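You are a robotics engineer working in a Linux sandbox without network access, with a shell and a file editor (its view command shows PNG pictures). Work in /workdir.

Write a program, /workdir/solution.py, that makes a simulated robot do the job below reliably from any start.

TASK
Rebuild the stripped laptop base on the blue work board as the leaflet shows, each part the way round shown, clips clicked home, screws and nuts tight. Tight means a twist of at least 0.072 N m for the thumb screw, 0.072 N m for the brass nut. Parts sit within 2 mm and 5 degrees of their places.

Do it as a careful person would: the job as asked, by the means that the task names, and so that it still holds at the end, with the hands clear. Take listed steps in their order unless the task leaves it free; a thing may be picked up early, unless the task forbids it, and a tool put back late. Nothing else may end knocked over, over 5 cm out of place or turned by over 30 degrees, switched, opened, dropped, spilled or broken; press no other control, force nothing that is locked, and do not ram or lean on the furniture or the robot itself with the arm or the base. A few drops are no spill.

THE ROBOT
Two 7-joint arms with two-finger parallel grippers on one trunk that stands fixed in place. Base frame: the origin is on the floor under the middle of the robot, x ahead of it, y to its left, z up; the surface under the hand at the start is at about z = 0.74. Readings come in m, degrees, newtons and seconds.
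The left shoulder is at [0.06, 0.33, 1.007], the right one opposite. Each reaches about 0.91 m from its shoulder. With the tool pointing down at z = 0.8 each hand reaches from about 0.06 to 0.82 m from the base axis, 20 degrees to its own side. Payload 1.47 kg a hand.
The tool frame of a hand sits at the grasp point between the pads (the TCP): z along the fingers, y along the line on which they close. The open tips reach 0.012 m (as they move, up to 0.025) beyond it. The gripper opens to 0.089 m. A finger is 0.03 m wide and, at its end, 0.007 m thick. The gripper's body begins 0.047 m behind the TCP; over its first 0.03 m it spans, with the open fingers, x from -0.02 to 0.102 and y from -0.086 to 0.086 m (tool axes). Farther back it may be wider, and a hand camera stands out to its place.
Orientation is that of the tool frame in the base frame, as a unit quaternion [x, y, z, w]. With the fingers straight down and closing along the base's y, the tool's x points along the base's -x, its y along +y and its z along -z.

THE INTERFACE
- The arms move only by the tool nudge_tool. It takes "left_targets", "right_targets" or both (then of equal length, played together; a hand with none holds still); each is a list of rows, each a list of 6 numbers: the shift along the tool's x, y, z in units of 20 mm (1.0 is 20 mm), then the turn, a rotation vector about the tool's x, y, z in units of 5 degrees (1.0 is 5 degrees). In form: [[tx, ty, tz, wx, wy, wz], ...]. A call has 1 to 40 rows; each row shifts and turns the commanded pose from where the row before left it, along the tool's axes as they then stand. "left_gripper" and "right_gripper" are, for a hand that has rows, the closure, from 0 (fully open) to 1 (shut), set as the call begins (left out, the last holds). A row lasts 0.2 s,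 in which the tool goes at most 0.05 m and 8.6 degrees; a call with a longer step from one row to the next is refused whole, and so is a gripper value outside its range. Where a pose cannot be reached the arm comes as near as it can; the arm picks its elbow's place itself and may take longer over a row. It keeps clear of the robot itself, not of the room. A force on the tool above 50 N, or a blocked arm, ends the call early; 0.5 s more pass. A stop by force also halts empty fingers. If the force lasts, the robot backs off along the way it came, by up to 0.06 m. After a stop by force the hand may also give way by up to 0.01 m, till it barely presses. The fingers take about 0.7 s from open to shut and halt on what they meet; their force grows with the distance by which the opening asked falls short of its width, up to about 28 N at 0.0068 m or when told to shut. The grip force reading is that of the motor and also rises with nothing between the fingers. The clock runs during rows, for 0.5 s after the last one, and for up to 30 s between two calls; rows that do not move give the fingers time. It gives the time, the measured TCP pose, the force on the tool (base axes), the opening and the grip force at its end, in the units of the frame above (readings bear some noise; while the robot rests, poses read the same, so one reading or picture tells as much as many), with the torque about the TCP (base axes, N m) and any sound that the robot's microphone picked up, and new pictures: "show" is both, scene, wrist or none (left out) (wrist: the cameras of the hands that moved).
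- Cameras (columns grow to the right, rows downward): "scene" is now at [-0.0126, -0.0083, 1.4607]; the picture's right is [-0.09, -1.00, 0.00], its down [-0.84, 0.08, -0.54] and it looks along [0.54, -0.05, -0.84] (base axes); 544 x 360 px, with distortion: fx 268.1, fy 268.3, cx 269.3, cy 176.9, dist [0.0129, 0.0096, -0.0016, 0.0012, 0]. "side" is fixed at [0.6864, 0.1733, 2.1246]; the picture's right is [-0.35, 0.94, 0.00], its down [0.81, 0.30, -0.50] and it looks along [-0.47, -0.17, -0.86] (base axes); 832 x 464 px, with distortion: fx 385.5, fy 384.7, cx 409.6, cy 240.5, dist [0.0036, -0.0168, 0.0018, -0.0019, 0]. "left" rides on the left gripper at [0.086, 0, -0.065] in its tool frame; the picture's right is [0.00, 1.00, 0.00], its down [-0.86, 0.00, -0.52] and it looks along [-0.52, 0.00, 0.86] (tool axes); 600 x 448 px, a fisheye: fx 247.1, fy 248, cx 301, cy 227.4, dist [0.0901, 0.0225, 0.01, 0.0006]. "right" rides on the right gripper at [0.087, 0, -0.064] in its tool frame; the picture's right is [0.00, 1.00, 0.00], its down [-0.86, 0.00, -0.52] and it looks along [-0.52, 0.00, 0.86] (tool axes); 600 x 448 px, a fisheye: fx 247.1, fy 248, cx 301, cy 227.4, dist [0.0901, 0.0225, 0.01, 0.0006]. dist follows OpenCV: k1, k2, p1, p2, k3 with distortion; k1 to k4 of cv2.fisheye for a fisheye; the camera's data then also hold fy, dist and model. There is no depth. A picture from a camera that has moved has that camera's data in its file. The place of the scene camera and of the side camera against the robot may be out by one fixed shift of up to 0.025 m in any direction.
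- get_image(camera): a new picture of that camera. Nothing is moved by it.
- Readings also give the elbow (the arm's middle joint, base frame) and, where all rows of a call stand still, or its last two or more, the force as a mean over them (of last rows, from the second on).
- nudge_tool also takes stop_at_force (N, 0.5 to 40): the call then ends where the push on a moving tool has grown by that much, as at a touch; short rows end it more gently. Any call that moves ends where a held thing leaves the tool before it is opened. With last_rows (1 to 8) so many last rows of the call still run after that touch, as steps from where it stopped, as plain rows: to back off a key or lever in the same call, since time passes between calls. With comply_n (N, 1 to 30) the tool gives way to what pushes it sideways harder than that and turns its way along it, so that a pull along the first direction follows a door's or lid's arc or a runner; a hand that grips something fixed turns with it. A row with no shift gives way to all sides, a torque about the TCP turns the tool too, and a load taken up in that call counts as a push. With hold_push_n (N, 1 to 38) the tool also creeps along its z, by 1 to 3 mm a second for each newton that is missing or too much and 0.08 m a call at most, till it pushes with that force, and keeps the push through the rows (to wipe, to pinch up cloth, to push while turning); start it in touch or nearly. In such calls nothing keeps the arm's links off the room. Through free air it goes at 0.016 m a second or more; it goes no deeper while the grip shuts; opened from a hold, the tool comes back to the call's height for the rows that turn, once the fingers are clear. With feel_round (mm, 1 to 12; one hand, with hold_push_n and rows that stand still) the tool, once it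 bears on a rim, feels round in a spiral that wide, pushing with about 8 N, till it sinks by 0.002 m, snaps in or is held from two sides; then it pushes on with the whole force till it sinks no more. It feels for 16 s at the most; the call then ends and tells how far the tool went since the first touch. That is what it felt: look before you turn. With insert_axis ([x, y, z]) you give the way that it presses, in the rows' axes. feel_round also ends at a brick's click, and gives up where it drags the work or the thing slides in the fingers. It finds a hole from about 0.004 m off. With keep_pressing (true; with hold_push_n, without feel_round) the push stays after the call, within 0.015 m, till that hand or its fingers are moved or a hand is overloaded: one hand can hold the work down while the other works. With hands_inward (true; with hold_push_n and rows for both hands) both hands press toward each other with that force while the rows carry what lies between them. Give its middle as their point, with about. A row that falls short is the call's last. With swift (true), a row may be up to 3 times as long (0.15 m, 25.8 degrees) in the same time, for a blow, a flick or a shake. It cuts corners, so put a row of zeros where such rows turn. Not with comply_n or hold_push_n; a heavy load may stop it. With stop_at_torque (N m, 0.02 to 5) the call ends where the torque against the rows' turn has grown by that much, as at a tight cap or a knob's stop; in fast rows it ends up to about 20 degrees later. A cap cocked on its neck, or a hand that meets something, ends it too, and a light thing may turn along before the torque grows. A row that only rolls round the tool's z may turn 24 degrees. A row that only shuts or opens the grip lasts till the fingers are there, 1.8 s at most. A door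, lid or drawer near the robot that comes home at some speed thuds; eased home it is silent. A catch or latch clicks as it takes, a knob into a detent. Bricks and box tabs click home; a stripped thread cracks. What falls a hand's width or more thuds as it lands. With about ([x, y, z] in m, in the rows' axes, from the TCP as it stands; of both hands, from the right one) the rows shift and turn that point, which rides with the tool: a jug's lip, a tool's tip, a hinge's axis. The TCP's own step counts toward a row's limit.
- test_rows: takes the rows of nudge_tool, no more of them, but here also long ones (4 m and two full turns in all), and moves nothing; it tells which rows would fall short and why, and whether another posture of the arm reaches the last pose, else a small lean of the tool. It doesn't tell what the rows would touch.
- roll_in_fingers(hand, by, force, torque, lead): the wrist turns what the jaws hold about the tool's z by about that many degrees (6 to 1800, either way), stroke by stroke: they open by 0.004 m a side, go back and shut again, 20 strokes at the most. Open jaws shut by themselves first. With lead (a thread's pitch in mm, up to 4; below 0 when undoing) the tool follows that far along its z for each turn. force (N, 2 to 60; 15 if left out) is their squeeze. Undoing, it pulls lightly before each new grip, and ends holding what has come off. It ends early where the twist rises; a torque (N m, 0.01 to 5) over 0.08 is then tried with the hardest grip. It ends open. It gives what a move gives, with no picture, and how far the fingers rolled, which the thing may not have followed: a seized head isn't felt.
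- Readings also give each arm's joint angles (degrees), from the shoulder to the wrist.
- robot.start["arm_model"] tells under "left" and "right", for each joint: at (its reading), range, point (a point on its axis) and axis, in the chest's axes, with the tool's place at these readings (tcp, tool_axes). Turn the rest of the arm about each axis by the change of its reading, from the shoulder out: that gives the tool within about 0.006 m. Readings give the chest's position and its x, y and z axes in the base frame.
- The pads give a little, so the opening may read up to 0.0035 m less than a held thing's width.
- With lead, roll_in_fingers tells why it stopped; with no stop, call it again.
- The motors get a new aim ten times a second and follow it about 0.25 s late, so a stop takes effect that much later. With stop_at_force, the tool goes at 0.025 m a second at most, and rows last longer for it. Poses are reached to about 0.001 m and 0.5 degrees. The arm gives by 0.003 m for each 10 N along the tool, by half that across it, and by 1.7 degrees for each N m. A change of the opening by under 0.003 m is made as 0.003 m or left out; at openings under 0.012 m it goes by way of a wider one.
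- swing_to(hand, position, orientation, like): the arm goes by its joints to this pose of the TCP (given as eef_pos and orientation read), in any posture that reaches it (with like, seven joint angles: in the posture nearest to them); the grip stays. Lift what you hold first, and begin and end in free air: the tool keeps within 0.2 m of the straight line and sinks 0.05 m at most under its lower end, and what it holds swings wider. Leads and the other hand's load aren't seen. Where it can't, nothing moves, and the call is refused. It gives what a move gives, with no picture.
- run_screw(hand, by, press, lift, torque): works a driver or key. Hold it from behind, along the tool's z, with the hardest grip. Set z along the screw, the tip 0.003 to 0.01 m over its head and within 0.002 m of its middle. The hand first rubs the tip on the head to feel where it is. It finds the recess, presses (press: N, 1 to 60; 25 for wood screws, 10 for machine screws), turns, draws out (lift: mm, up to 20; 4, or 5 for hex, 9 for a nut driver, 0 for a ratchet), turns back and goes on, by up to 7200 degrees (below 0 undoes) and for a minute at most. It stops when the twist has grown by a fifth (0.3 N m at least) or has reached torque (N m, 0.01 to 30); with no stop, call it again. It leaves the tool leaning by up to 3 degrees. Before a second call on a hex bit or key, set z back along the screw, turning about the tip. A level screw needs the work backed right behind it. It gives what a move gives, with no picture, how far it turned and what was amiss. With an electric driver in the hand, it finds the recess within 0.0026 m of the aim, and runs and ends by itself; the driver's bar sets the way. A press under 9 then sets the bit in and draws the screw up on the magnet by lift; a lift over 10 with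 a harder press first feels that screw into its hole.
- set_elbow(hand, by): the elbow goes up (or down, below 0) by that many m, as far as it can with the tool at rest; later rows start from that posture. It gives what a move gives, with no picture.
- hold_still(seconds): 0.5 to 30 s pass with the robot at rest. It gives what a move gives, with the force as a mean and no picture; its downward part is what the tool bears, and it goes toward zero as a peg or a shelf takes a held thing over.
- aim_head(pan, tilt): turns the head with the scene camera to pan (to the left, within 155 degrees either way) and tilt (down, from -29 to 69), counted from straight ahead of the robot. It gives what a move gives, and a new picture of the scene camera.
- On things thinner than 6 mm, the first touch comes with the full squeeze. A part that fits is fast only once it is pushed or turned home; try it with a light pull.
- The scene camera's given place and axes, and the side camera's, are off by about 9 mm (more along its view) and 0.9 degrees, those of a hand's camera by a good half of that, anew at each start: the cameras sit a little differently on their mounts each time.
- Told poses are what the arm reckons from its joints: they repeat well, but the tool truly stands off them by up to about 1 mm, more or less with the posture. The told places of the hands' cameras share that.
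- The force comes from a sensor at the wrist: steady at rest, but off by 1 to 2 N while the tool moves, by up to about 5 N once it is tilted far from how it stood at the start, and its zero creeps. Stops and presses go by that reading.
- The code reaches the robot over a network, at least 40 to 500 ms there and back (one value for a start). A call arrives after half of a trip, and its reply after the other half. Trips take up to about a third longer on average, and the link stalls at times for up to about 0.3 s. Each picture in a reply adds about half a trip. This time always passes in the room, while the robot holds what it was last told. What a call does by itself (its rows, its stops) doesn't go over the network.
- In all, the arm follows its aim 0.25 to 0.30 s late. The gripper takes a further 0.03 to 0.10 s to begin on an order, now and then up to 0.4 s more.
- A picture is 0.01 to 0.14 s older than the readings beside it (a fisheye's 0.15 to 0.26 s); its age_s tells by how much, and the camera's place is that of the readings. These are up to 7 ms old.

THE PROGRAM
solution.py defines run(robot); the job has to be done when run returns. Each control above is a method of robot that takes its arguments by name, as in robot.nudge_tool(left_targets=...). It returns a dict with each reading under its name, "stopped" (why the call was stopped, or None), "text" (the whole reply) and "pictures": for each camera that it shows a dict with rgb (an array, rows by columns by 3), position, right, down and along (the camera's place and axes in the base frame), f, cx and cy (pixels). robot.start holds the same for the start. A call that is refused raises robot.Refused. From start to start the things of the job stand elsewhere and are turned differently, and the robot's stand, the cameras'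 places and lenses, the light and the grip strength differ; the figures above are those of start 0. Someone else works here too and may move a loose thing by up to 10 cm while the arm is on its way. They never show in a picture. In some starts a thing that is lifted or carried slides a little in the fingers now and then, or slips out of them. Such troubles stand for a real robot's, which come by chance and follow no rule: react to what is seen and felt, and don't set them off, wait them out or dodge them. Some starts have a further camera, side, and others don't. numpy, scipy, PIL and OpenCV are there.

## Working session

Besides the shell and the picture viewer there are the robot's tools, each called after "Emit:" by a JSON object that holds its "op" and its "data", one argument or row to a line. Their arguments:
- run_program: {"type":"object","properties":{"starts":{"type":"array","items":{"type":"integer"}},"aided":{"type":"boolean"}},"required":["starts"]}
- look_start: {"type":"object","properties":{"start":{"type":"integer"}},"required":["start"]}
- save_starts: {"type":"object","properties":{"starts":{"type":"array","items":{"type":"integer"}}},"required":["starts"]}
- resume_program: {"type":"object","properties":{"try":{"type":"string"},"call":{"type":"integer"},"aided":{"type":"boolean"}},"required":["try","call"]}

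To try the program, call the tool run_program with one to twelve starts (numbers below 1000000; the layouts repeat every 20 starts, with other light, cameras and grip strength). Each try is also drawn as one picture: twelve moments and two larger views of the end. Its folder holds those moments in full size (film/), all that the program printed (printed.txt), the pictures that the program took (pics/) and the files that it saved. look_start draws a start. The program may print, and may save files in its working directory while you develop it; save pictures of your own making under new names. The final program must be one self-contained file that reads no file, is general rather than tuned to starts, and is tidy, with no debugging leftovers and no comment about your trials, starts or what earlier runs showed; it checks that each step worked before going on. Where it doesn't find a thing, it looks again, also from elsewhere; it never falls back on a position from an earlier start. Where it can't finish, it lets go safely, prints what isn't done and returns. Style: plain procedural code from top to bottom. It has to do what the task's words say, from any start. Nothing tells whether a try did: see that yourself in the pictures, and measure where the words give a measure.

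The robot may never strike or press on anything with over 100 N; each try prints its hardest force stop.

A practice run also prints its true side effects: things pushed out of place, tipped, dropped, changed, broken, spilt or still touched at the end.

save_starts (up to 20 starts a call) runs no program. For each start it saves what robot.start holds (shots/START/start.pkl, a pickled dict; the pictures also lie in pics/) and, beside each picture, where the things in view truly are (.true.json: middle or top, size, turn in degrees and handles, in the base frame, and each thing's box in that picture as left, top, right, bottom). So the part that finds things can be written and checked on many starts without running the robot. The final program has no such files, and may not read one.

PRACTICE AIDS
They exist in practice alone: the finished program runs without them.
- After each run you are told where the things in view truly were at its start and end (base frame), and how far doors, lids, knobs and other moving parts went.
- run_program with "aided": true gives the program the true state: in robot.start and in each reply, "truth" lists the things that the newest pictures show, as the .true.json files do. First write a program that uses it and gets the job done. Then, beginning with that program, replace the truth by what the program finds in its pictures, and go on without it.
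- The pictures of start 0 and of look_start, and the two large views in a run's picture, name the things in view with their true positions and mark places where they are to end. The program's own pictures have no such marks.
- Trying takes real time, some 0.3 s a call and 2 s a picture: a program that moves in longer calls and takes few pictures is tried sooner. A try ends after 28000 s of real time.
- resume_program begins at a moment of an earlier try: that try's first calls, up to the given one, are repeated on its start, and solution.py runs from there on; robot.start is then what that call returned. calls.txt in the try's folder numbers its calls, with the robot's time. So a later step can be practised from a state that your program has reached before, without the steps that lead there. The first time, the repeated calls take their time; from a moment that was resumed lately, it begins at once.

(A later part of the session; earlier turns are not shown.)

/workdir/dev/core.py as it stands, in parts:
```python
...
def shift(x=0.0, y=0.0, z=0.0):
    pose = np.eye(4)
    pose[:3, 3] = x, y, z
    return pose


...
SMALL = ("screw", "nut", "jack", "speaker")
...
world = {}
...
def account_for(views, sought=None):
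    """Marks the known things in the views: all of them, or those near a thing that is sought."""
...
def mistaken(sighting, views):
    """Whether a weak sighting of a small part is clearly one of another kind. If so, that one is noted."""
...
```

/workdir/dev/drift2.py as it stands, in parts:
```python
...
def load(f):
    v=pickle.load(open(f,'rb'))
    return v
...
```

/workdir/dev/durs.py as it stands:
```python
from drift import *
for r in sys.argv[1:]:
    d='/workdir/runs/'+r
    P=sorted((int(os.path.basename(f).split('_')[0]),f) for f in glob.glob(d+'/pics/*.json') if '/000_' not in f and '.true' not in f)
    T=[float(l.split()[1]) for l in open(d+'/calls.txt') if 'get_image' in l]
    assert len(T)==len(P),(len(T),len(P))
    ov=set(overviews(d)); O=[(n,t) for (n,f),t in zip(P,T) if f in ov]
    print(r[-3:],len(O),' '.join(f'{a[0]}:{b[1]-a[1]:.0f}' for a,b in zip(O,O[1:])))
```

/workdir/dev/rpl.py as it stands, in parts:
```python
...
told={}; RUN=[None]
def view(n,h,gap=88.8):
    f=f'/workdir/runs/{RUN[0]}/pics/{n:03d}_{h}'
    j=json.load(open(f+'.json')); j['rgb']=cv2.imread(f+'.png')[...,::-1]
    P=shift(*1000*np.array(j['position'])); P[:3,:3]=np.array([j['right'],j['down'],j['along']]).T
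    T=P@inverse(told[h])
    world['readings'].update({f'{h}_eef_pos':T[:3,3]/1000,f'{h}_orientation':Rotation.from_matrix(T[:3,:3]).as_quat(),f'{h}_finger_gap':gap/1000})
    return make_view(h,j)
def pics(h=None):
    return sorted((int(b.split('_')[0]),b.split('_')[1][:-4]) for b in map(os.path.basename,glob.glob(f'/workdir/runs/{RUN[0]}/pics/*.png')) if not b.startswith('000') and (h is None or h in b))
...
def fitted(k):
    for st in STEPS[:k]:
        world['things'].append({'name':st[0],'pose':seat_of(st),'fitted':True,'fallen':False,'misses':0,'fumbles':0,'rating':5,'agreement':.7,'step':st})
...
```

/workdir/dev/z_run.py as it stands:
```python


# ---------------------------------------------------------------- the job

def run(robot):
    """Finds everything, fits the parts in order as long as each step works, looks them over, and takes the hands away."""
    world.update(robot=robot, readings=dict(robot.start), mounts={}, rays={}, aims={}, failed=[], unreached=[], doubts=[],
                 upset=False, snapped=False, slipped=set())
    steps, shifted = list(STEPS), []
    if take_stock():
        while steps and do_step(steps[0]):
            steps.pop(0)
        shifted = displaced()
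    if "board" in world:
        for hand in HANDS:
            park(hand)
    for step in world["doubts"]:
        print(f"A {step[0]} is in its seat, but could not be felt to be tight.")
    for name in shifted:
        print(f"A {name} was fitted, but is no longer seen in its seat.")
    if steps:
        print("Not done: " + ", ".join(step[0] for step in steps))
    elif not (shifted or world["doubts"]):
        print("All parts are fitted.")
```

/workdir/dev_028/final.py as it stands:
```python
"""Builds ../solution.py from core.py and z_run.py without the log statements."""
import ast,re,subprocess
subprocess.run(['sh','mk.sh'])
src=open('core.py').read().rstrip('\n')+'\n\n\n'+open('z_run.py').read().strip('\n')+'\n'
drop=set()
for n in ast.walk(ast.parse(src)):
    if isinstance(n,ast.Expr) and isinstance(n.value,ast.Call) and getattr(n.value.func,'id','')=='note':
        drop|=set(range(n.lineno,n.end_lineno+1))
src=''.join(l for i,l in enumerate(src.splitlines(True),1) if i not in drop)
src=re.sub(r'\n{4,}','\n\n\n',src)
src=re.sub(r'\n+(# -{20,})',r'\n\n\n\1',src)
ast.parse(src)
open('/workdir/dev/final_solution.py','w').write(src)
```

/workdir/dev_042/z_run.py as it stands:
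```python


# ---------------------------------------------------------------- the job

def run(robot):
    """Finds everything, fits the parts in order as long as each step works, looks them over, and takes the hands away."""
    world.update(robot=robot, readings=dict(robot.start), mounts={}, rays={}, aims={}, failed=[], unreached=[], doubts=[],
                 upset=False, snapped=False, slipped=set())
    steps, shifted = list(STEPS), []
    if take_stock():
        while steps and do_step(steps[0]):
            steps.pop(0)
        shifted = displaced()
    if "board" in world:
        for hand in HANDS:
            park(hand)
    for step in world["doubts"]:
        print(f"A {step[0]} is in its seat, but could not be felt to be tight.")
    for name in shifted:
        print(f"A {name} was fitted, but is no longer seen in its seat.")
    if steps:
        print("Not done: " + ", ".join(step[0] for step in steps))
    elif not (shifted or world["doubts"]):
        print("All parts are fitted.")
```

```bash
cd /workdir/dev && python final.py; python lint.py final_solution.py; cp final_solution.py ../solution.py; rm -rf ../dev_043; mkdir ../dev_043; cp p*.py z_run.py final_solution.py ../dev_043/; diff ../dev_042/final_solution.py ../solution.py; grep -n "open(\|pickle\|truth\|note(" ../solution.py
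```

```text
unused globals: []
440c440,441
<     start, end = start[shown], end[shown]
---
>     if shown.any():
>         start, end = start[shown], end[shown]
1721c1722
< def search(name, views, count, centre, extent, heights):
---
> def search(name, views, count, centre, extent, heights, least=0.5):
1729c1730
<         if best and best["rating"] > (0.5 if name in GRIPS else 1.5):
---
>         if best and best["rating"] > max(least, 0 if name in GRIPS else 1.5):
1745a1747,1755
> def find_parts(views, least):
>     """Notes those parts and other things on the board that are not known yet, and that the views show with at least this rating."""
>     for name in ("mainboard", "battery", "drive", "fan", "heat sink", "foam", "memory", "port card", "switch card",
>                  "processor", "radio card", "cell", "speaker", "nut", "jack", "sticker", "screw", "pad"):
>         if count := max(1, sum(step[0] == name for step in STEPS)) - sum(thing["name"] == name for thing in world["things"]):
>             found = search(name, views, count, on_board(-45, 0, 0), (190, 510), [RESTS.get(name, 0)], least)
>             world["things"] += found + [pad_under(thing) for thing in found if name in RESTS]
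> 
> 
1747c1757
<     """Finds the base, calibrates both hand cameras on it, and finds the parts. Tells whether it could."""
---
>     """Finds the base, calibrates both hand cameras on it, and finds the parts, the clear ones first. Tells whether it could."""
1766,1770c1776,1777
<     for name in ("mainboard", "battery", "drive", "fan", "heat sink", "foam", "memory", "port card", "switch card",
<                  "processor", "radio card", "cell", "speaker", "nut", "jack", "sticker", "screw", "pad"):
<         count = max(1, sum(step[0] == name for step in STEPS))
<         found = search(name, views, count, on_board(-45, 0, 0), (190, 510), [RESTS.get(name, 0)])
<         world["things"] += found + [pad_under(thing) for thing in found if name in RESTS]
---
>     for least in (2.5, 0.5):
>         find_parts(views, least)
1870a1878,1892
> def mistaken(sighting, views):
>     """Whether a weak sighting of a small part is clearly one of another kind. If so, that one is noted."""
>     if sighting["name"] not in SMALL or sighting["rating"] > 2.5:
>         return False
>     middle = middle_of(sighting["name"], sighting["pose"])
>     others = [other for name in SMALL if name != sighting["name"] for other in find(name, views, middle[:2], (8, 8), level_of_board(), 2)]
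>     others = [other for other in others if math.dist(middle_of(other["name"], other["pose"]), middle) < 8]
>     other = max(others, key=rating_of, default=sighting)
>     if other["rating"] < max(4, sighting["rating"] + 2.5):
>         return False
>     if doubt(other["name"], other["pose"]) < 5:
>         world["things"].append({**other, "misses": 0, "fumbles": 0})
>     return True
> 
> 
1883c1905
<     if not credible(sighting, 0.8 * (len(views) > 2)):
---
>     if mistaken(sighting, views) or not credible(sighting, 0.8 * (len(views) > 2)):
2191,2192c2213,2216
< def seated(thing, step, height=None):
<     """Whether a part lies in its seat, or so near that pressing or screwing brings it home."""
---
> def seated(thing, step, height=None, fast=False):
>     """Whether a part lies in its seat, or so near that pressing or screwing brings it home.
> 
>     The pictures need not agree so closely if its clip has clicked, or holds it fast."""
2193a2218
>     slack = 2.5 if name in CLIPPED and (fast or world["snapped"]) else 0
2196c2221
<     return (math.hypot(*error[:2, 3]) <= (2 if name in CLIPPED else 1.6) and -3 < error[2, 3] <= height
---
>     return (math.hypot(*error[:2, 3]) <= (2 if name in CLIPPED else 1.6) + slack and -3 - slack < error[2, 3] <= height
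2363c2388
<     if not (fast and name in THREADED or inspect(thing, step, hand) and seated(thing, step)):
---
>     if not (fast and name in THREADED or inspect(thing, step, hand) and seated(thing, step, fast=fast)):
2370c2395
<         thing["loose_in_seat"] = not (world["snapped"] or fast and seated(thing, step, 1))
---
>         thing["loose_in_seat"] = not (world["snapped"] or fast and seated(thing, step, 1, fast))
```

```bash
cd /workdir/dev && cat > fz.py <<'EOF'
from rpl import *
import warnings; warnings.simplefilter('error')
w,t=pickle.load(open('/tmp/w324b.pkl','rb')); world.update(w); told.update(t); RUN[0]='042_start324'; fitted(6)
rng=np.random.default_rng(0); P=[p for p in pics() if p[0]>200]; hits=0
for i in range(60):
    world['upset']=bool(i%2); name=SMALL[i//2%4]; k=rng.integers(len(P)-3); vs=[view(*P[k+j]) for j in range(rng.integers(1,3))]
    T=vs[0]['tool']; p=shift(*T[:2,3]+rng.normal(0,40 if i%5 else 400,2),747)
    account_for(vs); n=len(world['things'])
    r=mistaken({'name':name,'pose':p,'rating':0.0},vs); hits+=r
    if r: print(i,name,p[:2,3].round(),[(t['name'],round(t['rating'],1)) for t in world['things'][n:]]); del world['things'][n:]
print('ok',hits)
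EOF
time python fz.py 2>&1 | tail
```

```text
    j=json.load(open(f+'.json')); j['rgb']=cv2.imread(f+'.png')[...,::-1]
ResourceWarning: unclosed file <_io.TextIOWrapper name='/workdir/runs/042_start324/pics/572_right.json' mode='r' encoding='UTF-8'>
Exception ignored in: <_io.FileIO name='/workdir/runs/042_start324/pics/582_left.json' mode='rb' closefd=True>
Traceback (most recent call last):
  File "/workdir/dev/rpl.py", line 8, in view
    j=json.load(open(f+'.json')); j['rgb']=cv2.imread(f+'.png')[...,::-1]
ResourceWarning: unclosed file <_io.TextIOWrapper name='/workdir/runs/042_start324/pics/582_left.json' mode='r' encoding='UTF-8'>
37 jack [ 391. -131.] [('screw', np.float64(5.1))]
48 screw [ 406. -153.] [('jack', np.float64(5.3))]
ok 2
real	0m26.525s
user	0m27.593s
sys	0m0.521s
```

Emit:
{"op": "run_program", "data": {
  "starts": [341,342,344,345,346,347,348,349,351,352,355,358]
}}

```text
start 341: the program ran to its end; ended at 1798 s after 735 calls; force stops 1, the hardest at 50 N; side effects: none; picture: runs/045_start341/film.png
truly, at the start (base frame, m): laptop speaker middle [0.269, 0.43, 0.754], turned -172.0 degrees; laptop speaker middle [0.386, 0.306, 0.754], turned -166.0 degrees; red port card middle [0.375, 0.225, 0.76], turned -90.0 degrees; orange switch card middle [0.368, 0.365, 0.76], turned -90.0 degrees; laptop mainboard middle [0.508, -0.27, 0.77], turned -90.0 degrees; socket processor middle [0.285, -0.052, 0.757], turned -90.0 degrees; laptop heat sink middle [0.36, -0.215, 0.761], turned -90.0 degrees; laptop fan middle [0.385, -0.335, 0.753], turned -90.0 degrees; power jack middle [0.248, 0.181, 0.754], turned -6.0 degrees; small drive middle [0.46, 0.235, 0.752], turned -90.0 degrees; thumb screw middle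 [0.244, 0.301, 0.754], turned 142.0 degrees; thumb screw middle [0.474, 0.423, 0.754], turned 148.0 degrees; brass nut middle [0.321, -0.434, 0.745], turned 152.0 degrees; brass nut middle [0.27, -0.175, 0.753], turned 100.0 degrees; laptop memory middle [0.285, 0.138, 0.758], turned -90.0 degrees; laptop memory middle [0.285, 0.036, 0.758], turned -90.0 degrees
truly, at the end (base frame, m): laptop speaker middle [0.351, -0.081, 0.757], turned 90.0 degrees; laptop speaker middle [0.35, 0.12, 0.757], turned 90.0 degrees; red port card middle [0.415, 0.153, 0.76], turned -90.0 degrees; orange switch card middle [0.475, 0.105, 0.76], turned -90.0 degrees; laptop mainboard middle [0.422, -0.039, 0.766], turned -90.0 degrees; socket processor middle [0.432, -0.073, 0.764], turned -90.0 degrees; laptop heat sink middle [0.474, -0.083, 0.763], turned -89.0 degrees; laptop fan middle [0.503, -0.084, 0.756], turned -90.0 degrees; power jack middle [0.476, 0.158, 0.758], turned -90.0 degrees; small drive middle [0.418, 0.1, 0.757], turned -90.0 degrees; thumb screw middle [0.376, 0.042, 0.762], turned 118.0 degrees; thumb screw middle [0.469, -0.046, 0.762], turned 167.0 degrees; brass nut middle [0.432, -0.101, 0.774], turned 146.0 degrees; brass nut middle [0.432, -0.045, 0.774], turned 76.0 degrees; laptop memory middle [0.394, -0.001, 0.764], turned -90.0 degrees; laptop memory middle [0.446, -0.001, 0.764], turned -90.0 degrees
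All parts are fitted.

start 342: the program ran to its end; ended at 1855 s after 793 calls; force stops 0; side effects: none; picture: runs/045_start342/film.png
truly, at the start (base frame, m): laptop speaker middle [0.632, 0.429, 0.748], turned -1.0 degrees; laptop speaker middle [0.412, 0.364, 0.754], turned 158.0 degrees; red port card middle [0.525, 0.175, 0.76], turned -90.0 degrees; orange switch card middle [0.518, 0.315, 0.76], turned -90.0 degrees; laptop mainboard middle [0.658, -0.32, 0.77], turned -90.0 degrees; socket processor middle [0.435, -0.102, 0.757], turned -90.0 degrees; laptop heat sink middle [0.51, -0.265, 0.761], turned -90.0 degrees; laptop fan middle [0.42, -0.397, 0.753], turned -52.0 degrees; power jack middle [0.423, 0.209, 0.754], turned -61.0 degrees; small drive middle [0.61, 0.185, 0.752], turned -90.0 degrees; thumb screw middle [0.575, 0.375, 0.754], turned -13.0 degrees; thumb screw middle [0.532, 0.358, 0.754], turned 153.0 degrees; brass nut middle [0.468, -0.459, 0.753], turned 0.0 degrees; brass nut middle [0.413, -0.204, 0.753], turned -87.0 degrees; laptop memory middle [0.435, 0.088, 0.758], turned -90.0 degrees; laptop memory middle [0.435, -0.014, 0.758], turned -90.0 degrees
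truly, at the end (base frame, m): laptop speaker middle [0.5, -0.13, 0.757], turned -90.0 degrees; laptop speaker middle [0.5, 0.07, 0.757], turned 90.0 degrees; red port card middle [0.565, 0.104, 0.76], turned -90.0 degrees; orange switch card middle [0.625, 0.056, 0.76], turned -90.0 degrees; laptop mainboard middle [0.571, -0.088, 0.766], turned -90.0 degrees; socket processor middle [0.582, -0.122, 0.764], turned -90.0 degrees; laptop heat sink middle [0.623, -0.131, 0.763], turned -90.0 degrees; laptop fan middle [0.652, -0.133, 0.756], turned -90.0 degrees; power jack middle [0.625, 0.109, 0.758], turned -90.0 degrees; small drive middle [0.568, 0.051, 0.757], turned -90.0 degrees; thumb screw middle [0.618, -0.095, 0.762], turned 168.0 degrees; thumb screw middle [0.526, -0.007, 0.762], turned -145.0 degrees; brass nut middle [0.581, -0.15, 0.774], turned -82.0 degrees; brass nut middle [0.581, -0.094, 0.774], turned -167.0 degrees; laptop memory middle [0.543, -0.05, 0.764], turned -90.0 degrees; laptop memory middle [0.595, -0.05, 0.764], turned -90.0 degrees
All parts are fitted.

start 344: the program ran to its end; ended at 1850 s after 823 calls; force stops 0; side effects: none; picture: runs/045_start344/film.png
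truly, at the start (base frame, m): laptop speaker middle [0.254, 0.327, 0.754], turned 42.0 degrees; laptop speaker middle [0.266, 0.414, 0.754], turned -129.0 degrees; red port card middle [0.375, 0.275, 0.76], turned -90.0 degrees; orange switch card middle [0.368, 0.415, 0.76], turned -90.0 degrees; laptop mainboard middle [0.508, -0.22, 0.77], turned -90.0 degrees; socket processor middle [0.285, -0.002, 0.757], turned -90.0 degrees; laptop heat sink middle [0.334, -0.176, 0.761], turned -82.0 degrees; laptop fan middle [0.306, -0.351, 0.753], turned 27.0 degrees; power jack middle [0.223, 0.189, 0.748], turned -170.0 degrees; small drive middle [0.46, 0.285, 0.752], turned -90.0 degrees; thumb screw middle [0.408, 0.479, 0.754], turned -18.0 degrees; thumb screw middle [0.338, 0.359, 0.754], turned -57.0 degrees; brass nut middle [0.434, -0.359, 0.753], turned 80.0 degrees; brass nut middle [0.25, -0.07, 0.753], turned 111.0 degrees; laptop memory middle [0.285, 0.188, 0.758], turned -90.0 degrees; laptop memory middle [0.285, 0.086, 0.758], turned -90.0 degrees
truly, at the end (base frame, m): laptop speaker middle [0.35, 0.169, 0.757], turned 90.0 degrees; laptop speaker middle [0.35, -0.031, 0.757], turned 90.0 degrees; red port card middle [0.415, 0.203, 0.76], turned -90.0 degrees; orange switch card middle [0.476, 0.155, 0.76], turned -90.0 degrees; laptop mainboard middle [0.422, 0.011, 0.766], turned -90.0 degrees; socket processor middle [0.431, -0.023, 0.764], turned -90.0 degrees; laptop heat sink middle [0.473, -0.033, 0.763], turned -89.0 degrees; laptop fan middle [0.502, -0.035, 0.756], turned -89.0 degrees; power jack middle [0.476, 0.208, 0.758], turned -90.0 degrees; small drive middle [0.418, 0.15, 0.757], turned -90.0 degrees; thumb screw middle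 [0.468, 0.003, 0.762], turned -152.0 degrees; thumb screw middle [0.376, 0.092, 0.762], turned -115.0 degrees; brass nut middle [0.432, -0.051, 0.774], turned 38.0 degrees; brass nut middle [0.432, 0.005, 0.774], turned 38.0 degrees; laptop memory middle [0.394, 0.049, 0.764], turned -90.0 degrees; laptop memory middle [0.446, 0.049, 0.764], turned -90.0 degrees
All parts are fitted.

start 345: the program ran to its end; ended at 1857 s after 764 calls; force stops 0; side effects: none; picture: runs/045_start345/film.png
truly, at the start (base frame, m): laptop speaker middle [0.501, 0.513, 0.754], turned 149.0 degrees; laptop speaker middle [0.575, 0.468, 0.754], turned 75.0 degrees; red port card middle [0.475, 0.275, 0.76], turned -90.0 degrees; orange switch card middle [0.468, 0.415, 0.76], turned -90.0 degrees; laptop mainboard middle [0.608, -0.22, 0.77], turned -90.0 degrees; socket processor middle [0.385, -0.002, 0.757], turned -90.0 degrees; laptop heat sink middle [0.381, -0.164, 0.753], turned -176.0 degrees; laptop fan middle [0.486, -0.177, 0.753], turned 138.0 degrees; power jack middle [0.324, 0.327, 0.747], turned 67.0 degrees; small drive middle [0.56, 0.285, 0.752], turned -90.0 degrees; thumb screw middle [0.395, 0.434, 0.754], turned 36.0 degrees; thumb screw middle [0.556, 0.406, 0.754], turned -40.0 degrees; brass nut middle [0.39, -0.321, 0.753], turned 8.0 degrees; brass nut middle [0.501, -0.365, 0.753], turned -102.0 degrees; laptop memory middle [0.385, 0.188, 0.758], turned -90.0 degrees; laptop memory middle [0.385, 0.086, 0.758], turned -90.0 degrees
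truly, at the end (base frame, m): laptop speaker middle [0.451, -0.03, 0.757], turned 90.0 degrees; laptop speaker middle [0.451, 0.17, 0.757], turned 90.0 degrees; red port card middle [0.516, 0.204, 0.76], turned -90.0 degrees; orange switch card middle [0.576, 0.155, 0.76], turned -90.0 degrees; laptop mainboard middle [0.522, 0.012, 0.766], turned -90.0 degrees; socket processor middle [0.532, -0.023, 0.764], turned -90.0 degrees; laptop heat sink middle [0.574, -0.032, 0.763], turned -89.0 degrees; laptop fan middle [0.603, -0.034, 0.756], turned -90.0 degrees; power jack middle [0.577, 0.208, 0.758], turned -90.0 degrees; small drive middle [0.518, 0.15, 0.757], turned -90.0 degrees; thumb screw middle [0.568, 0.004, 0.762], turned -168.0 degrees; thumb screw middle [0.476, 0.092, 0.762], turned -117.0 degrees; brass nut middle [0.532, 0.006, 0.774], turned -64.0 degrees; brass nut middle [0.532, -0.05, 0.774], turned 176.0 degrees; laptop memory middle [0.494, 0.049, 0.764], turned -90.0 degrees; laptop memory middle [0.546, 0.05, 0.764], turned -90.0 degrees
All parts are fitted.

start 346: the program ran to its end; ended at 1586 s after 708 calls; force stops 0; side effects: none; picture: runs/045_start346/film.png
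truly, at the start (base frame, m): laptop speaker middle [0.511, 0.496, 0.754], turned 77.0 degrees; laptop speaker middle [0.455, 0.442, 0.754], turned -80.0 degrees; red port card middle [0.425, 0.325, 0.76], turned -90.0 degrees; orange switch card middle [0.418, 0.465, 0.76], turned -90.0 degrees; laptop mainboard middle [0.558, -0.17, 0.77], turned -90.0 degrees; socket processor middle [0.335, 0.048, 0.757], turned -90.0 degrees; laptop heat sink middle [0.41, -0.115, 0.761], turned -90.0 degrees; laptop fan middle [0.313, -0.295, 0.753], turned 163.0 degrees; power jack middle [0.293, 0.339, 0.754], turned 12.0 degrees; small drive middle [0.51, 0.335, 0.752], turned -90.0 degrees; thumb screw middle [0.361, 0.549, 0.754], turned -54.0 degrees; thumb screw middle [0.404, 0.504, 0.754], turned -19.0 degrees; brass nut middle [0.279, -0.043, 0.745], turned -85.0 degrees; brass nut middle [0.364, -0.206, 0.753], turned 135.0 degrees; laptop memory middle [0.335, 0.238, 0.758], turned -90.0 degrees; laptop memory middle [0.335, 0.136, 0.758], turned -90.0 degrees
truly, at the end (base frame, m): laptop speaker middle [0.4, 0.021, 0.757], turned 90.0 degrees; laptop speaker middle [0.401, 0.221, 0.757], turned -90.0 degrees; red port card middle [0.466, 0.254, 0.76], turned -90.0 degrees; orange switch card middle [0.526, 0.205, 0.76], turned -90.0 degrees; laptop mainboard middle [0.472, 0.062, 0.766], turned -90.0 degrees; socket processor middle [0.482, 0.028, 0.764], turned -90.0 degrees; laptop heat sink middle [0.524, 0.019, 0.763], turned -90.0 degrees; laptop fan middle [0.553, 0.016, 0.756], turned -90.0 degrees; power jack middle [0.526, 0.259, 0.758], turned -91.0 degrees; small drive middle [0.468, 0.2, 0.757], turned -90.0 degrees; thumb screw middle [0.518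, 0.054, 0.762], turned -133.0 degrees; thumb screw middle [0.426, 0.142, 0.762], turned -113.0 degrees; brass nut middle [0.482, 0.056, 0.774], turned -154.0 degrees; brass nut middle [0.482, 0.0, 0.774], turned 76.0 degrees; laptop memory middle [0.444, 0.1, 0.764], turned -90.0 degrees; laptop memory middle [0.496, 0.1, 0.764], turned -90.0 degrees
All parts are fitted.

start 347: the program ran to its end; ended at 1703 s after 791 calls; force stops 0; side effects: none; picture: runs/045_start347/film.png
truly, at the start (base frame, m): laptop speaker middle [0.604, 0.44, 0.754], turned 31.0 degrees; laptop speaker middle [0.401, 0.326, 0.754], turned -76.0 degrees; red port card middle [0.525, 0.275, 0.76], turned -90.0 degrees; orange switch card middle [0.518, 0.415, 0.76], turned -90.0 degrees; laptop mainboard middle [0.658, -0.22, 0.77], turned -90.0 degrees; socket processor middle [0.435, -0.002, 0.757], turned -90.0 degrees; laptop heat sink middle [0.51, -0.165, 0.761], turned -90.0 degrees; laptop fan middle [0.406, -0.33, 0.753], turned -41.0 degrees; power jack middle [0.529, 0.533, 0.748], turned -17.0 degrees; small drive middle [0.61, 0.285, 0.752], turned -90.0 degrees; thumb screw middle [0.576, 0.49, 0.754], turned -63.0 degrees; thumb screw middle [0.44, 0.494, 0.754], turned 152.0 degrees; brass nut middle [0.524, -0.328, 0.753], turned -94.0 degrees; brass nut middle [0.401, -0.122, 0.753], turned 108.0 degrees; laptop memory middle [0.435, 0.188, 0.758], turned -90.0 degrees; laptop memory middle [0.435, 0.086, 0.758], turned -90.0 degrees
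truly, at the end (base frame, m): laptop speaker middle [0.5, -0.03, 0.757], turned -90.0 degrees; laptop speaker middle [0.5, 0.17, 0.757], turned -90.0 degrees; red port card middle [0.565, 0.204, 0.76], turned -90.0 degrees; orange switch card middle [0.625, 0.155, 0.76], turned -90.0 degrees; laptop mainboard middle [0.571, 0.011, 0.766], turned -90.0 degrees; socket processor middle [0.581, -0.023, 0.764], turned -90.0 degrees; laptop heat sink middle [0.623, -0.032, 0.763], turned -89.0 degrees; laptop fan middle [0.652, -0.034, 0.756], turned -90.0 degrees; power jack middle [0.626, 0.208, 0.758], turned -90.0 degrees; small drive middle [0.568, 0.15, 0.757], turned -90.0 degrees; thumb screw middle [0.526, 0.092, 0.762], turned -13.0 degrees; thumb screw middle [0.618, 0.004, 0.762], turned 170.0 degrees; brass nut middle [0.581, -0.051, 0.774], turned -172.0 degrees; brass nut middle [0.581, 0.005, 0.774], turned 16.0 degrees; laptop memory middle [0.543, 0.049, 0.764], turned -90.0 degrees; laptop memory middle [0.595, 0.049, 0.764], turned -90.0 degrees
All parts are fitted.

start 348: the program ran to its end; ended at 1627 s after 729 calls; force stops 0; side effects: none; picture: runs/045_start348/film.png
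truly, at the start (base frame, m): laptop speaker middle [0.57, 0.504, 0.754], turned 88.0 degrees; laptop speaker middle [0.33, 0.292, 0.752], turned 55.0 degrees; red port card middle [0.475, 0.275, 0.76], turned -90.0 degrees; orange switch card middle [0.468, 0.415, 0.76], turned -90.0 degrees; laptop mainboard middle [0.608, -0.22, 0.77], turned -90.0 degrees; socket processor middle [0.385, -0.002, 0.757], turned -90.0 degrees; laptop heat sink middle [0.344, -0.377, 0.75], turned 17.0 degrees; laptop fan middle [0.466, -0.258, 0.753], turned 14.0 degrees; power jack middle [0.33, 0.45, 0.746], turned -164.0 degrees; small drive middle [0.56, 0.285, 0.752], turned -90.0 degrees; thumb screw middle [0.425, 0.44, 0.754], turned 15.0 degrees; thumb screw middle [0.426, 0.242, 0.754], turned -86.0 degrees; brass nut middle [0.327, -0.153, 0.745], turned -114.0 degrees; brass nut middle [0.365, -0.121, 0.753], turned -65.0 degrees; laptop memory middle [0.385, 0.188, 0.758], turned -90.0 degrees; laptop memory middle [0.385, 0.086, 0.758], turned -90.0 degrees
truly, at the end (base frame, m): laptop speaker middle [0.45, -0.029, 0.757], turned 90.0 degrees; laptop speaker middle [0.45, 0.171, 0.757], turned 90.0 degrees; red port card middle [0.515, 0.204, 0.76], turned -90.0 degrees; orange switch card middle [0.575, 0.155, 0.76], turned -90.0 degrees; laptop mainboard middle [0.522, 0.012, 0.766], turned -90.0 degrees; socket processor middle [0.531, -0.023, 0.764], turned -90.0 degrees; laptop heat sink middle [0.573, -0.032, 0.763], turned -90.0 degrees; laptop fan middle [0.602, -0.034, 0.756], turned -90.0 degrees; power jack middle [0.576, 0.209, 0.758], turned -90.0 degrees; small drive middle [0.518, 0.15, 0.757], turned -90.0 degrees; thumb screw middle [0.568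, 0.004, 0.762], turned -165.0 degrees; thumb screw middle [0.476, 0.092, 0.762], turned 125.0 degrees; brass nut middle [0.531, -0.05, 0.774], turned 125.0 degrees; brass nut middle [0.531, 0.006, 0.774], turned 172.0 degrees; laptop memory middle [0.494, 0.05, 0.764], turned -90.0 degrees; laptop memory middle [0.546, 0.05, 0.764], turned -90.0 degrees
All parts are fitted.

start 349: the program ran to its end; ended at 1929 s after 807 calls; force stops 0; side effects: none; picture: runs/045_start349/film.png
truly, at the start (base frame, m): laptop speaker middle [0.485, 0.415, 0.753], turned -15.0 degrees; laptop speaker middle [0.393, 0.208, 0.754], turned -172.0 degrees; red port card middle [0.475, 0.175, 0.76], turned -90.0 degrees; orange switch card middle [0.468, 0.315, 0.76], turned -90.0 degrees; laptop mainboard middle [0.608, -0.32, 0.77], turned -90.0 degrees; socket processor middle [0.385, -0.102, 0.757], turned -90.0 degrees; laptop heat sink middle [0.46, -0.265, 0.761], turned -90.0 degrees; laptop fan middle [0.471, -0.375, 0.753], turned -144.0 degrees; power jack middle [0.317, 0.339, 0.747], turned -60.0 degrees; small drive middle [0.56, 0.185, 0.752], turned -90.0 degrees; thumb screw middle [0.386, 0.324, 0.754], turned -84.0 degrees; thumb screw middle [0.371, 0.247, 0.754], turned 100.0 degrees; brass nut middle [0.404, -0.444, 0.753], turned -178.0 degrees; brass nut middle [0.328, -0.426, 0.746], turned -66.0 degrees; laptop memory middle [0.385, 0.088, 0.758], turned -90.0 degrees; laptop memory middle [0.385, -0.014, 0.758], turned -90.0 degrees
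truly, at the end (base frame, m): laptop speaker middle [0.45, -0.129, 0.757], turned -90.0 degrees; laptop speaker middle [0.45, 0.07, 0.757], turned 90.0 degrees; red port card middle [0.515, 0.104, 0.76], turned -90.0 degrees; orange switch card middle [0.575, 0.056, 0.76], turned -90.0 degrees; laptop mainboard middle [0.521, -0.088, 0.766], turned -90.0 degrees; socket processor middle [0.531, -0.122, 0.764], turned -90.0 degrees; laptop heat sink middle [0.573, -0.131, 0.763], turned -89.0 degrees; laptop fan middle [0.602, -0.134, 0.756], turned -90.0 degrees; power jack middle [0.576, 0.109, 0.758], turned -90.0 degrees; small drive middle [0.518, 0.05, 0.757], turned -90.0 degrees; thumb screw middle [0.568, -0.096, 0.762], turned 114.0 degrees; thumb screw middle [0.476, -0.008, 0.762], turned 131.0 degrees; brass nut middle [0.531, -0.094, 0.774], turned 144.0 degrees; brass nut middle [0.531, -0.15, 0.774], turned 154.0 degrees; laptop memory middle [0.493, -0.05, 0.764], turned -90.0 degrees; laptop memory middle [0.545, -0.05, 0.764], turned -90.0 degrees
All parts are fitted.

start 351: the program ran to its end; ended at 1835 s after 788 calls; force stops 0; side effects: none; picture: runs/045_start351/film.png
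truly, at the start (base frame, m): laptop speaker middle [0.364, 0.295, 0.754], turned -96.0 degrees; laptop speaker middle [0.313, 0.437, 0.754], turned 72.0 degrees; red port card middle [0.375, 0.225, 0.76], turned -90.0 degrees; orange switch card middle [0.368, 0.365, 0.76], turned -90.0 degrees; laptop mainboard middle [0.508, -0.27, 0.77], turned -90.0 degrees; socket processor middle [0.285, -0.052, 0.757], turned -90.0 degrees; laptop heat sink middle [0.331, -0.246, 0.753], turned -57.0 degrees; laptop fan middle [0.389, -0.384, 0.753], turned 75.0 degrees; power jack middle [0.262, 0.402, 0.754], turned 150.0 degrees; small drive middle [0.46, 0.235, 0.752], turned -90.0 degrees; thumb screw middle [0.257, 0.285, 0.754], turned -155.0 degrees; thumb screw middle [0.449, 0.454, 0.754], turned 42.0 degrees; brass nut middle [0.314, -0.416, 0.753], turned -13.0 degrees; brass nut middle [0.227, -0.415, 0.745], turned 17.0 degrees; laptop memory middle [0.285, 0.138, 0.758], turned -90.0 degrees; laptop memory middle [0.285, 0.036, 0.758], turned -90.0 degrees
truly, at the end (base frame, m): laptop speaker middle [0.35, 0.119, 0.757], turned -90.0 degrees; laptop speaker middle [0.35, -0.081, 0.757], turned -90.0 degrees; red port card middle [0.415, 0.153, 0.76], turned -90.0 degrees; orange switch card middle [0.475, 0.104, 0.76], turned -90.0 degrees; laptop mainboard middle [0.422, -0.039, 0.766], turned -90.0 degrees; socket processor middle [0.432, -0.073, 0.764], turned -90.0 degrees; laptop heat sink middle [0.474, -0.082, 0.763], turned -90.0 degrees; laptop fan middle [0.503, -0.084, 0.756], turned -90.0 degrees; power jack middle [0.476, 0.158, 0.758], turned -89.0 degrees; small drive middle [0.418, 0.1, 0.757], turned -90.0 degrees; thumb screw middle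 [0.376, 0.042, 0.762], turned -156.0 degrees; thumb screw middle [0.468, -0.046, 0.762], turned 152.0 degrees; brass nut middle [0.432, -0.045, 0.774], turned 35.0 degrees; brass nut middle [0.432, -0.101, 0.774], turned -91.0 degrees; laptop memory middle [0.394, -0.001, 0.764], turned -90.0 degrees; laptop memory middle [0.446, -0.001, 0.764], turned -90.0 degrees
All parts are fitted.

start 352: the program ran to its end; ended at 2013 s after 823 calls; force stops 0; side effects: none; picture: runs/045_start352/film.png
truly, at the start (base frame, m): laptop speaker middle [0.546, 0.492, 0.754], turned 19.0 degrees; laptop speaker middle [0.414, 0.502, 0.754], turned -7.0 degrees; red port card middle [0.475, 0.275, 0.76], turned -90.0 degrees; orange switch card middle [0.468, 0.415, 0.76], turned -90.0 degrees; laptop mainboard middle [0.608, -0.22, 0.77], turned -90.0 degrees; socket processor middle [0.385, -0.002, 0.757], turned -90.0 degrees; laptop heat sink middle [0.46, -0.165, 0.761], turned -90.0 degrees; laptop fan middle [0.335, -0.216, 0.752], turned -124.0 degrees; power jack middle [0.582, 0.434, 0.754], turned -27.0 degrees; small drive middle [0.56, 0.285, 0.752], turned -90.0 degrees; thumb screw middle [0.354, 0.435, 0.754], turned -84.0 degrees; thumb screw middle [0.359, 0.283, 0.754], turned 19.0 degrees; brass nut middle [0.321, 0.028, 0.745], turned -69.0 degrees; brass nut middle [0.46, -0.307, 0.753], turned 120.0 degrees; laptop memory middle [0.385, 0.188, 0.758], turned -90.0 degrees; laptop memory middle [0.385, 0.086, 0.758], turned -90.0 degrees
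truly, at the end (base frame, m): laptop speaker middle [0.45, -0.03, 0.757], turned -90.0 degrees; laptop speaker middle [0.451, 0.17, 0.757], turned -90.0 degrees; red port card middle [0.516, 0.204, 0.76], turned -91.0 degrees; orange switch card middle [0.576, 0.155, 0.76], turned -90.0 degrees; laptop mainboard middle [0.522, 0.012, 0.766], turned -90.0 degrees; socket processor middle [0.532, -0.023, 0.764], turned -90.0 degrees; laptop heat sink middle [0.574, -0.031, 0.763], turned -90.0 degrees; laptop fan middle [0.603, -0.034, 0.756], turned -90.0 degrees; power jack middle [0.577, 0.208, 0.758], turned -90.0 degrees; small drive middle [0.519, 0.15, 0.757], turned -90.0 degrees; thumb screw middle [0.568, 0.004, 0.762], turned 155.0 degrees; thumb screw middle [0.476, 0.092, 0.762], turned -114.0 degrees; brass nut middle [0.532, 0.006, 0.774], turned -83.0 degrees; brass nut middle [0.532, -0.05, 0.774], turned -72.0 degrees; laptop memory middle [0.494, 0.05, 0.764], turned -90.0 degrees; laptop memory middle [0.546, 0.05, 0.764], turned -90.0 degrees
All parts are fitted.

start 355: the program ran to its end; ended at 1818 s after 758 calls; force stops 0; side effects: none; picture: runs/045_start355/film.png
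truly, at the start (base frame, m): laptop speaker middle [0.44, 0.387, 0.754], turned 1.0 degrees; laptop speaker middle [0.373, 0.289, 0.748], turned 87.0 degrees; red port card middle [0.525, 0.225, 0.76], turned -90.0 degrees; orange switch card middle [0.518, 0.365, 0.76], turned -90.0 degrees; laptop mainboard middle [0.658, -0.27, 0.77], turned -90.0 degrees; socket processor middle [0.435, -0.052, 0.757], turned -90.0 degrees; laptop heat sink middle [0.485, -0.215, 0.761], turned -67.0 degrees; laptop fan middle [0.517, -0.349, 0.753], turned -39.0 degrees; power jack middle [0.641, 0.421, 0.754], turned 61.0 degrees; small drive middle [0.609, 0.248, 0.752], turned -13.0 degrees; thumb screw middle [0.613, 0.454, 0.754], turned -128.0 degrees; thumb screw middle [0.45, 0.439, 0.754], turned 136.0 degrees; brass nut middle [0.413, -0.298, 0.753], turned 101.0 degrees; brass nut middle [0.482, -0.419, 0.753], turned 75.0 degrees; laptop memory middle [0.435, 0.138, 0.758], turned -90.0 degrees; laptop memory middle [0.435, 0.036, 0.758], turned -90.0 degrees
truly, at the end (base frame, m): laptop speaker middle [0.5, -0.08, 0.757], turned -90.0 degrees; laptop speaker middle [0.5, 0.121, 0.757], turned -90.0 degrees; red port card middle [0.566, 0.154, 0.76], turned -90.0 degrees; orange switch card middle [0.625, 0.105, 0.76], turned -90.0 degrees; laptop mainboard middle [0.572, -0.038, 0.766], turned -90.0 degrees; socket processor middle [0.582, -0.072, 0.764], turned -90.0 degrees; laptop heat sink middle [0.624, -0.082, 0.763], turned -89.0 degrees; laptop fan middle [0.652, -0.084, 0.756], turned -90.0 degrees; power jack middle [0.626, 0.159, 0.758], turned -90.0 degrees; small drive middle [0.568, 0.1, 0.757], turned -90.0 degrees; thumb screw middle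 [0.618, -0.046, 0.762], turned 159.0 degrees; thumb screw middle [0.526, 0.042, 0.762], turned -148.0 degrees; brass nut middle [0.582, -0.044, 0.774], turned 18.0 degrees; brass nut middle [0.582, -0.1, 0.774], turned 21.0 degrees; laptop memory middle [0.544, 0.0, 0.764], turned -90.0 degrees; laptop memory middle [0.596, 0.0, 0.764], turned -90.0 degrees
All parts are fitted.

start 358: the program ran to its end; ended at 2116 s after 881 calls; force stops 0; side effects: shirt was pushed out of place; picture: runs/045_start358/film.png
truly, at the start (base frame, m): laptop speaker middle [0.306, 0.418, 0.754], turned -72.0 degrees; laptop speaker middle [0.463, 0.499, 0.754], turned -119.0 degrees; red port card middle [0.425, 0.325, 0.76], turned -90.0 degrees; orange switch card middle [0.418, 0.465, 0.76], turned -90.0 degrees; laptop mainboard middle [0.558, -0.17, 0.77], turned -90.0 degrees; socket processor middle [0.335, 0.048, 0.757], turned -90.0 degrees; laptop heat sink middle [0.354, -0.161, 0.753], turned 79.0 degrees; laptop fan middle [0.293, -0.33, 0.751], turned 5.0 degrees; power jack middle [0.275, 0.23, 0.747], turned -100.0 degrees; small drive middle [0.51, 0.335, 0.752], turned -90.0 degrees; thumb screw middle [0.376, 0.525, 0.754], turned -39.0 degrees; thumb screw middle [0.491, 0.411, 0.754], turned 8.0 degrees; brass nut middle [0.375, -0.246, 0.753], turned 51.0 degrees; brass nut middle [0.295, -0.24, 0.753], turned 118.0 degrees; laptop memory middle [0.335, 0.238, 0.758], turned -90.0 degrees; laptop memory middle [0.335, 0.136, 0.758], turned -90.0 degrees
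truly, at the end (base frame, m): laptop speaker middle [0.4, 0.22, 0.757], turned -90.0 degrees; laptop speaker middle [0.399, 0.02, 0.757], turned 90.0 degrees; red port card middle [0.464, 0.254, 0.76], turned -89.0 degrees; orange switch card middle [0.525, 0.205, 0.76], turned -90.0 degrees; laptop mainboard middle [0.471, 0.062, 0.766], turned -90.0 degrees; socket processor middle [0.482, 0.027, 0.764], turned -90.0 degrees; laptop heat sink middle [0.523, 0.019, 0.763], turned -90.0 degrees; laptop fan middle [0.552, 0.016, 0.756], turned -90.0 degrees; power jack middle [0.526, 0.259, 0.758], turned -90.0 degrees; small drive middle [0.468, 0.2, 0.757], turned -90.0 degrees; thumb screw middle [0.518, 0.054, 0.762], turned -147.0 degrees; thumb screw middle [0.426, 0.142, 0.762], turned -147.0 degrees; brass nut middle [0.481, 0.056, 0.774], turned 25.0 degrees; brass nut middle [0.482, 0.0, 0.774], turned 104.0 degrees; laptop memory middle [0.443, 0.1, 0.764], turned -90.0 degrees; laptop memory middle [0.495, 0.1, 0.764], turned -90.0 degrees
All parts are fitted.
```

```bash
cd /workdir/dev && cmp ../solution.py ../runs/045_start358/solution.py && echo same; ls -d ../runs/045_* | xargs -n1 basename | xargs python durs.py; (timeout 100 python ends.py /tmp/e1.png 045_start341 045_start342 045_start344 045_start345 045_start346 045_start347 > /tmp/e1.txt &  timeout 100 python ends.py /tmp/e2.png 045_start348 045_start349 045_start351 045_start352 045_start355 045_start358 > /tmp/e2.txt; wait); cat /tmp/e1.txt /tmp/e2.txt | sed 's/045_start//; s/fan.*mem/../'; ls ../runs/045_start358/film
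```

```text
same
341 20 58:42 87:43 113:42 138:57 168:36 191:31 213:65 242:38 266:287 354:291 468:44 494:39 517:180 569:199 635:50 661:54 687:87 740:45 767:50
342 21 58:44 88:43 116:167 201:148 271:56 299:33 321:30 343:43 368:34 391:186 462:280 569:32 591:31 613:169 664:214 721:46 747:44 772:46 799:39 824:52
344 22 56:48 84:36 109:38 133:34 159:31 182:27 205:134 277:35 300:259 408:434 578:36 601:25 615:40 639:161 690:160 741:48 768:50 795:48 821:42 848:14 854:46
345 20 58:41 86:40 112:47 139:38 166:35 189:31 211:147 282:36 306:240 388:409 542:39 565:34 587:186 639:177 691:55 719:45 745:44 770:47 797:51
346 20 57:40 86:37 112:38 136:37 163:33 186:28 208:62 237:38 263:207 339:324 468:36 492:35 515:183 582:155 633:48 660:42 685:42 711:42 737:51
347 22 57:25 75:44 105:36 130:36 154:37 179:31 202:27 225:135 294:32 317:61 349:200 424:292 547:35 571:33 593:155 645:158 696:48 722:42 748:41 773:43 800:78
348 20 57:57 88:36 114:37 138:53 167:31 189:26 212:71 247:37 273:237 374:264 480:35 504:45 528:161 581:198 649:43 675:36 699:41 725:41 751:70
349 20 58:51 88:41 113:42 137:40 164:35 187:31 209:143 279:38 302:209 376:422 541:38 564:33 586:168 637:292 738:52 764:46 790:42 815:41 841:48
351 23 57:22 72:24 89:42 120:36 144:36 168:35 194:37 219:27 241:42 266:34 290:54 312:276 408:387 550:40 575:36 598:170 649:196 716:52 742:48 768:47 794:40 821:46
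352 22 58:62 89:42 115:40 139:57 168:36 190:32 213:47 239:42 265:222 341:81 376:504 570:40 594:38 616:209 685:171 737:53 763:47 789:46 814:46 841:17 847:63
355 21 58:43 87:132 159:40 182:54 210:36 233:31 255:22 266:94 316:43 341:204 414:348 539:34 562:34 583:163 635:167 684:53 711:52 737:52 764:46 790:52
358 21 57:43 86:39 112:40 136:6 140:44 169:35 192:31 215:366 377:36 400:205 474:457 652:43 678:45 700:165 751:166 802:52 829:44 854:45 880:45 906:97
341 794_l .. 0.4/0.8 cel 1.5/0.6 rad 0.3/0.8
342 852_l .. 3.1/0.5 cel 4.5/0.5 rad 4.8/0.6
344 881_l .. 0.9/0.6 cel 0.4/0.7 rad 0.3/0.4
345 824_l .. 0.5/0.7 cel 0.4/0.7 rad 0.2/0.7
346 765_l .. 0.4/0.8 cel 0.8/0.6 rad 0.3/0.7
347 849_l .. 0.5/0.7 cel 0.0/0.7 rad 0.2/0.6
348 785_l .. 0.6/0.7 cel 0.1/0.7 rad 0.3/0.6
349 866_l .. 0.5/0.7 cel 0.2/0.7 rad 0.3/0.6
351 848_l .. 0.7/0.7 cel 0.7/0.7 rad 0.3/0.7
352 882_l .. 1.2/0.7 cel 4.0/0.7 rad 2.9/0.6
355 818_l .. 0.5/0.7 cel 0.3/0.7 rad 0.1/0.6
358 942_l .. 0.5/0.7 cel 0.1/0.6 rad 0.4/0.7
00_0s.png
01_65s.png
02_138s.png
03_227s.png
04_320s.png
05_516s.png
06_721s.png
07_1042s.png
08_1220s.png
09_1506s.png
10_1760s.png
11_2116s.png
```

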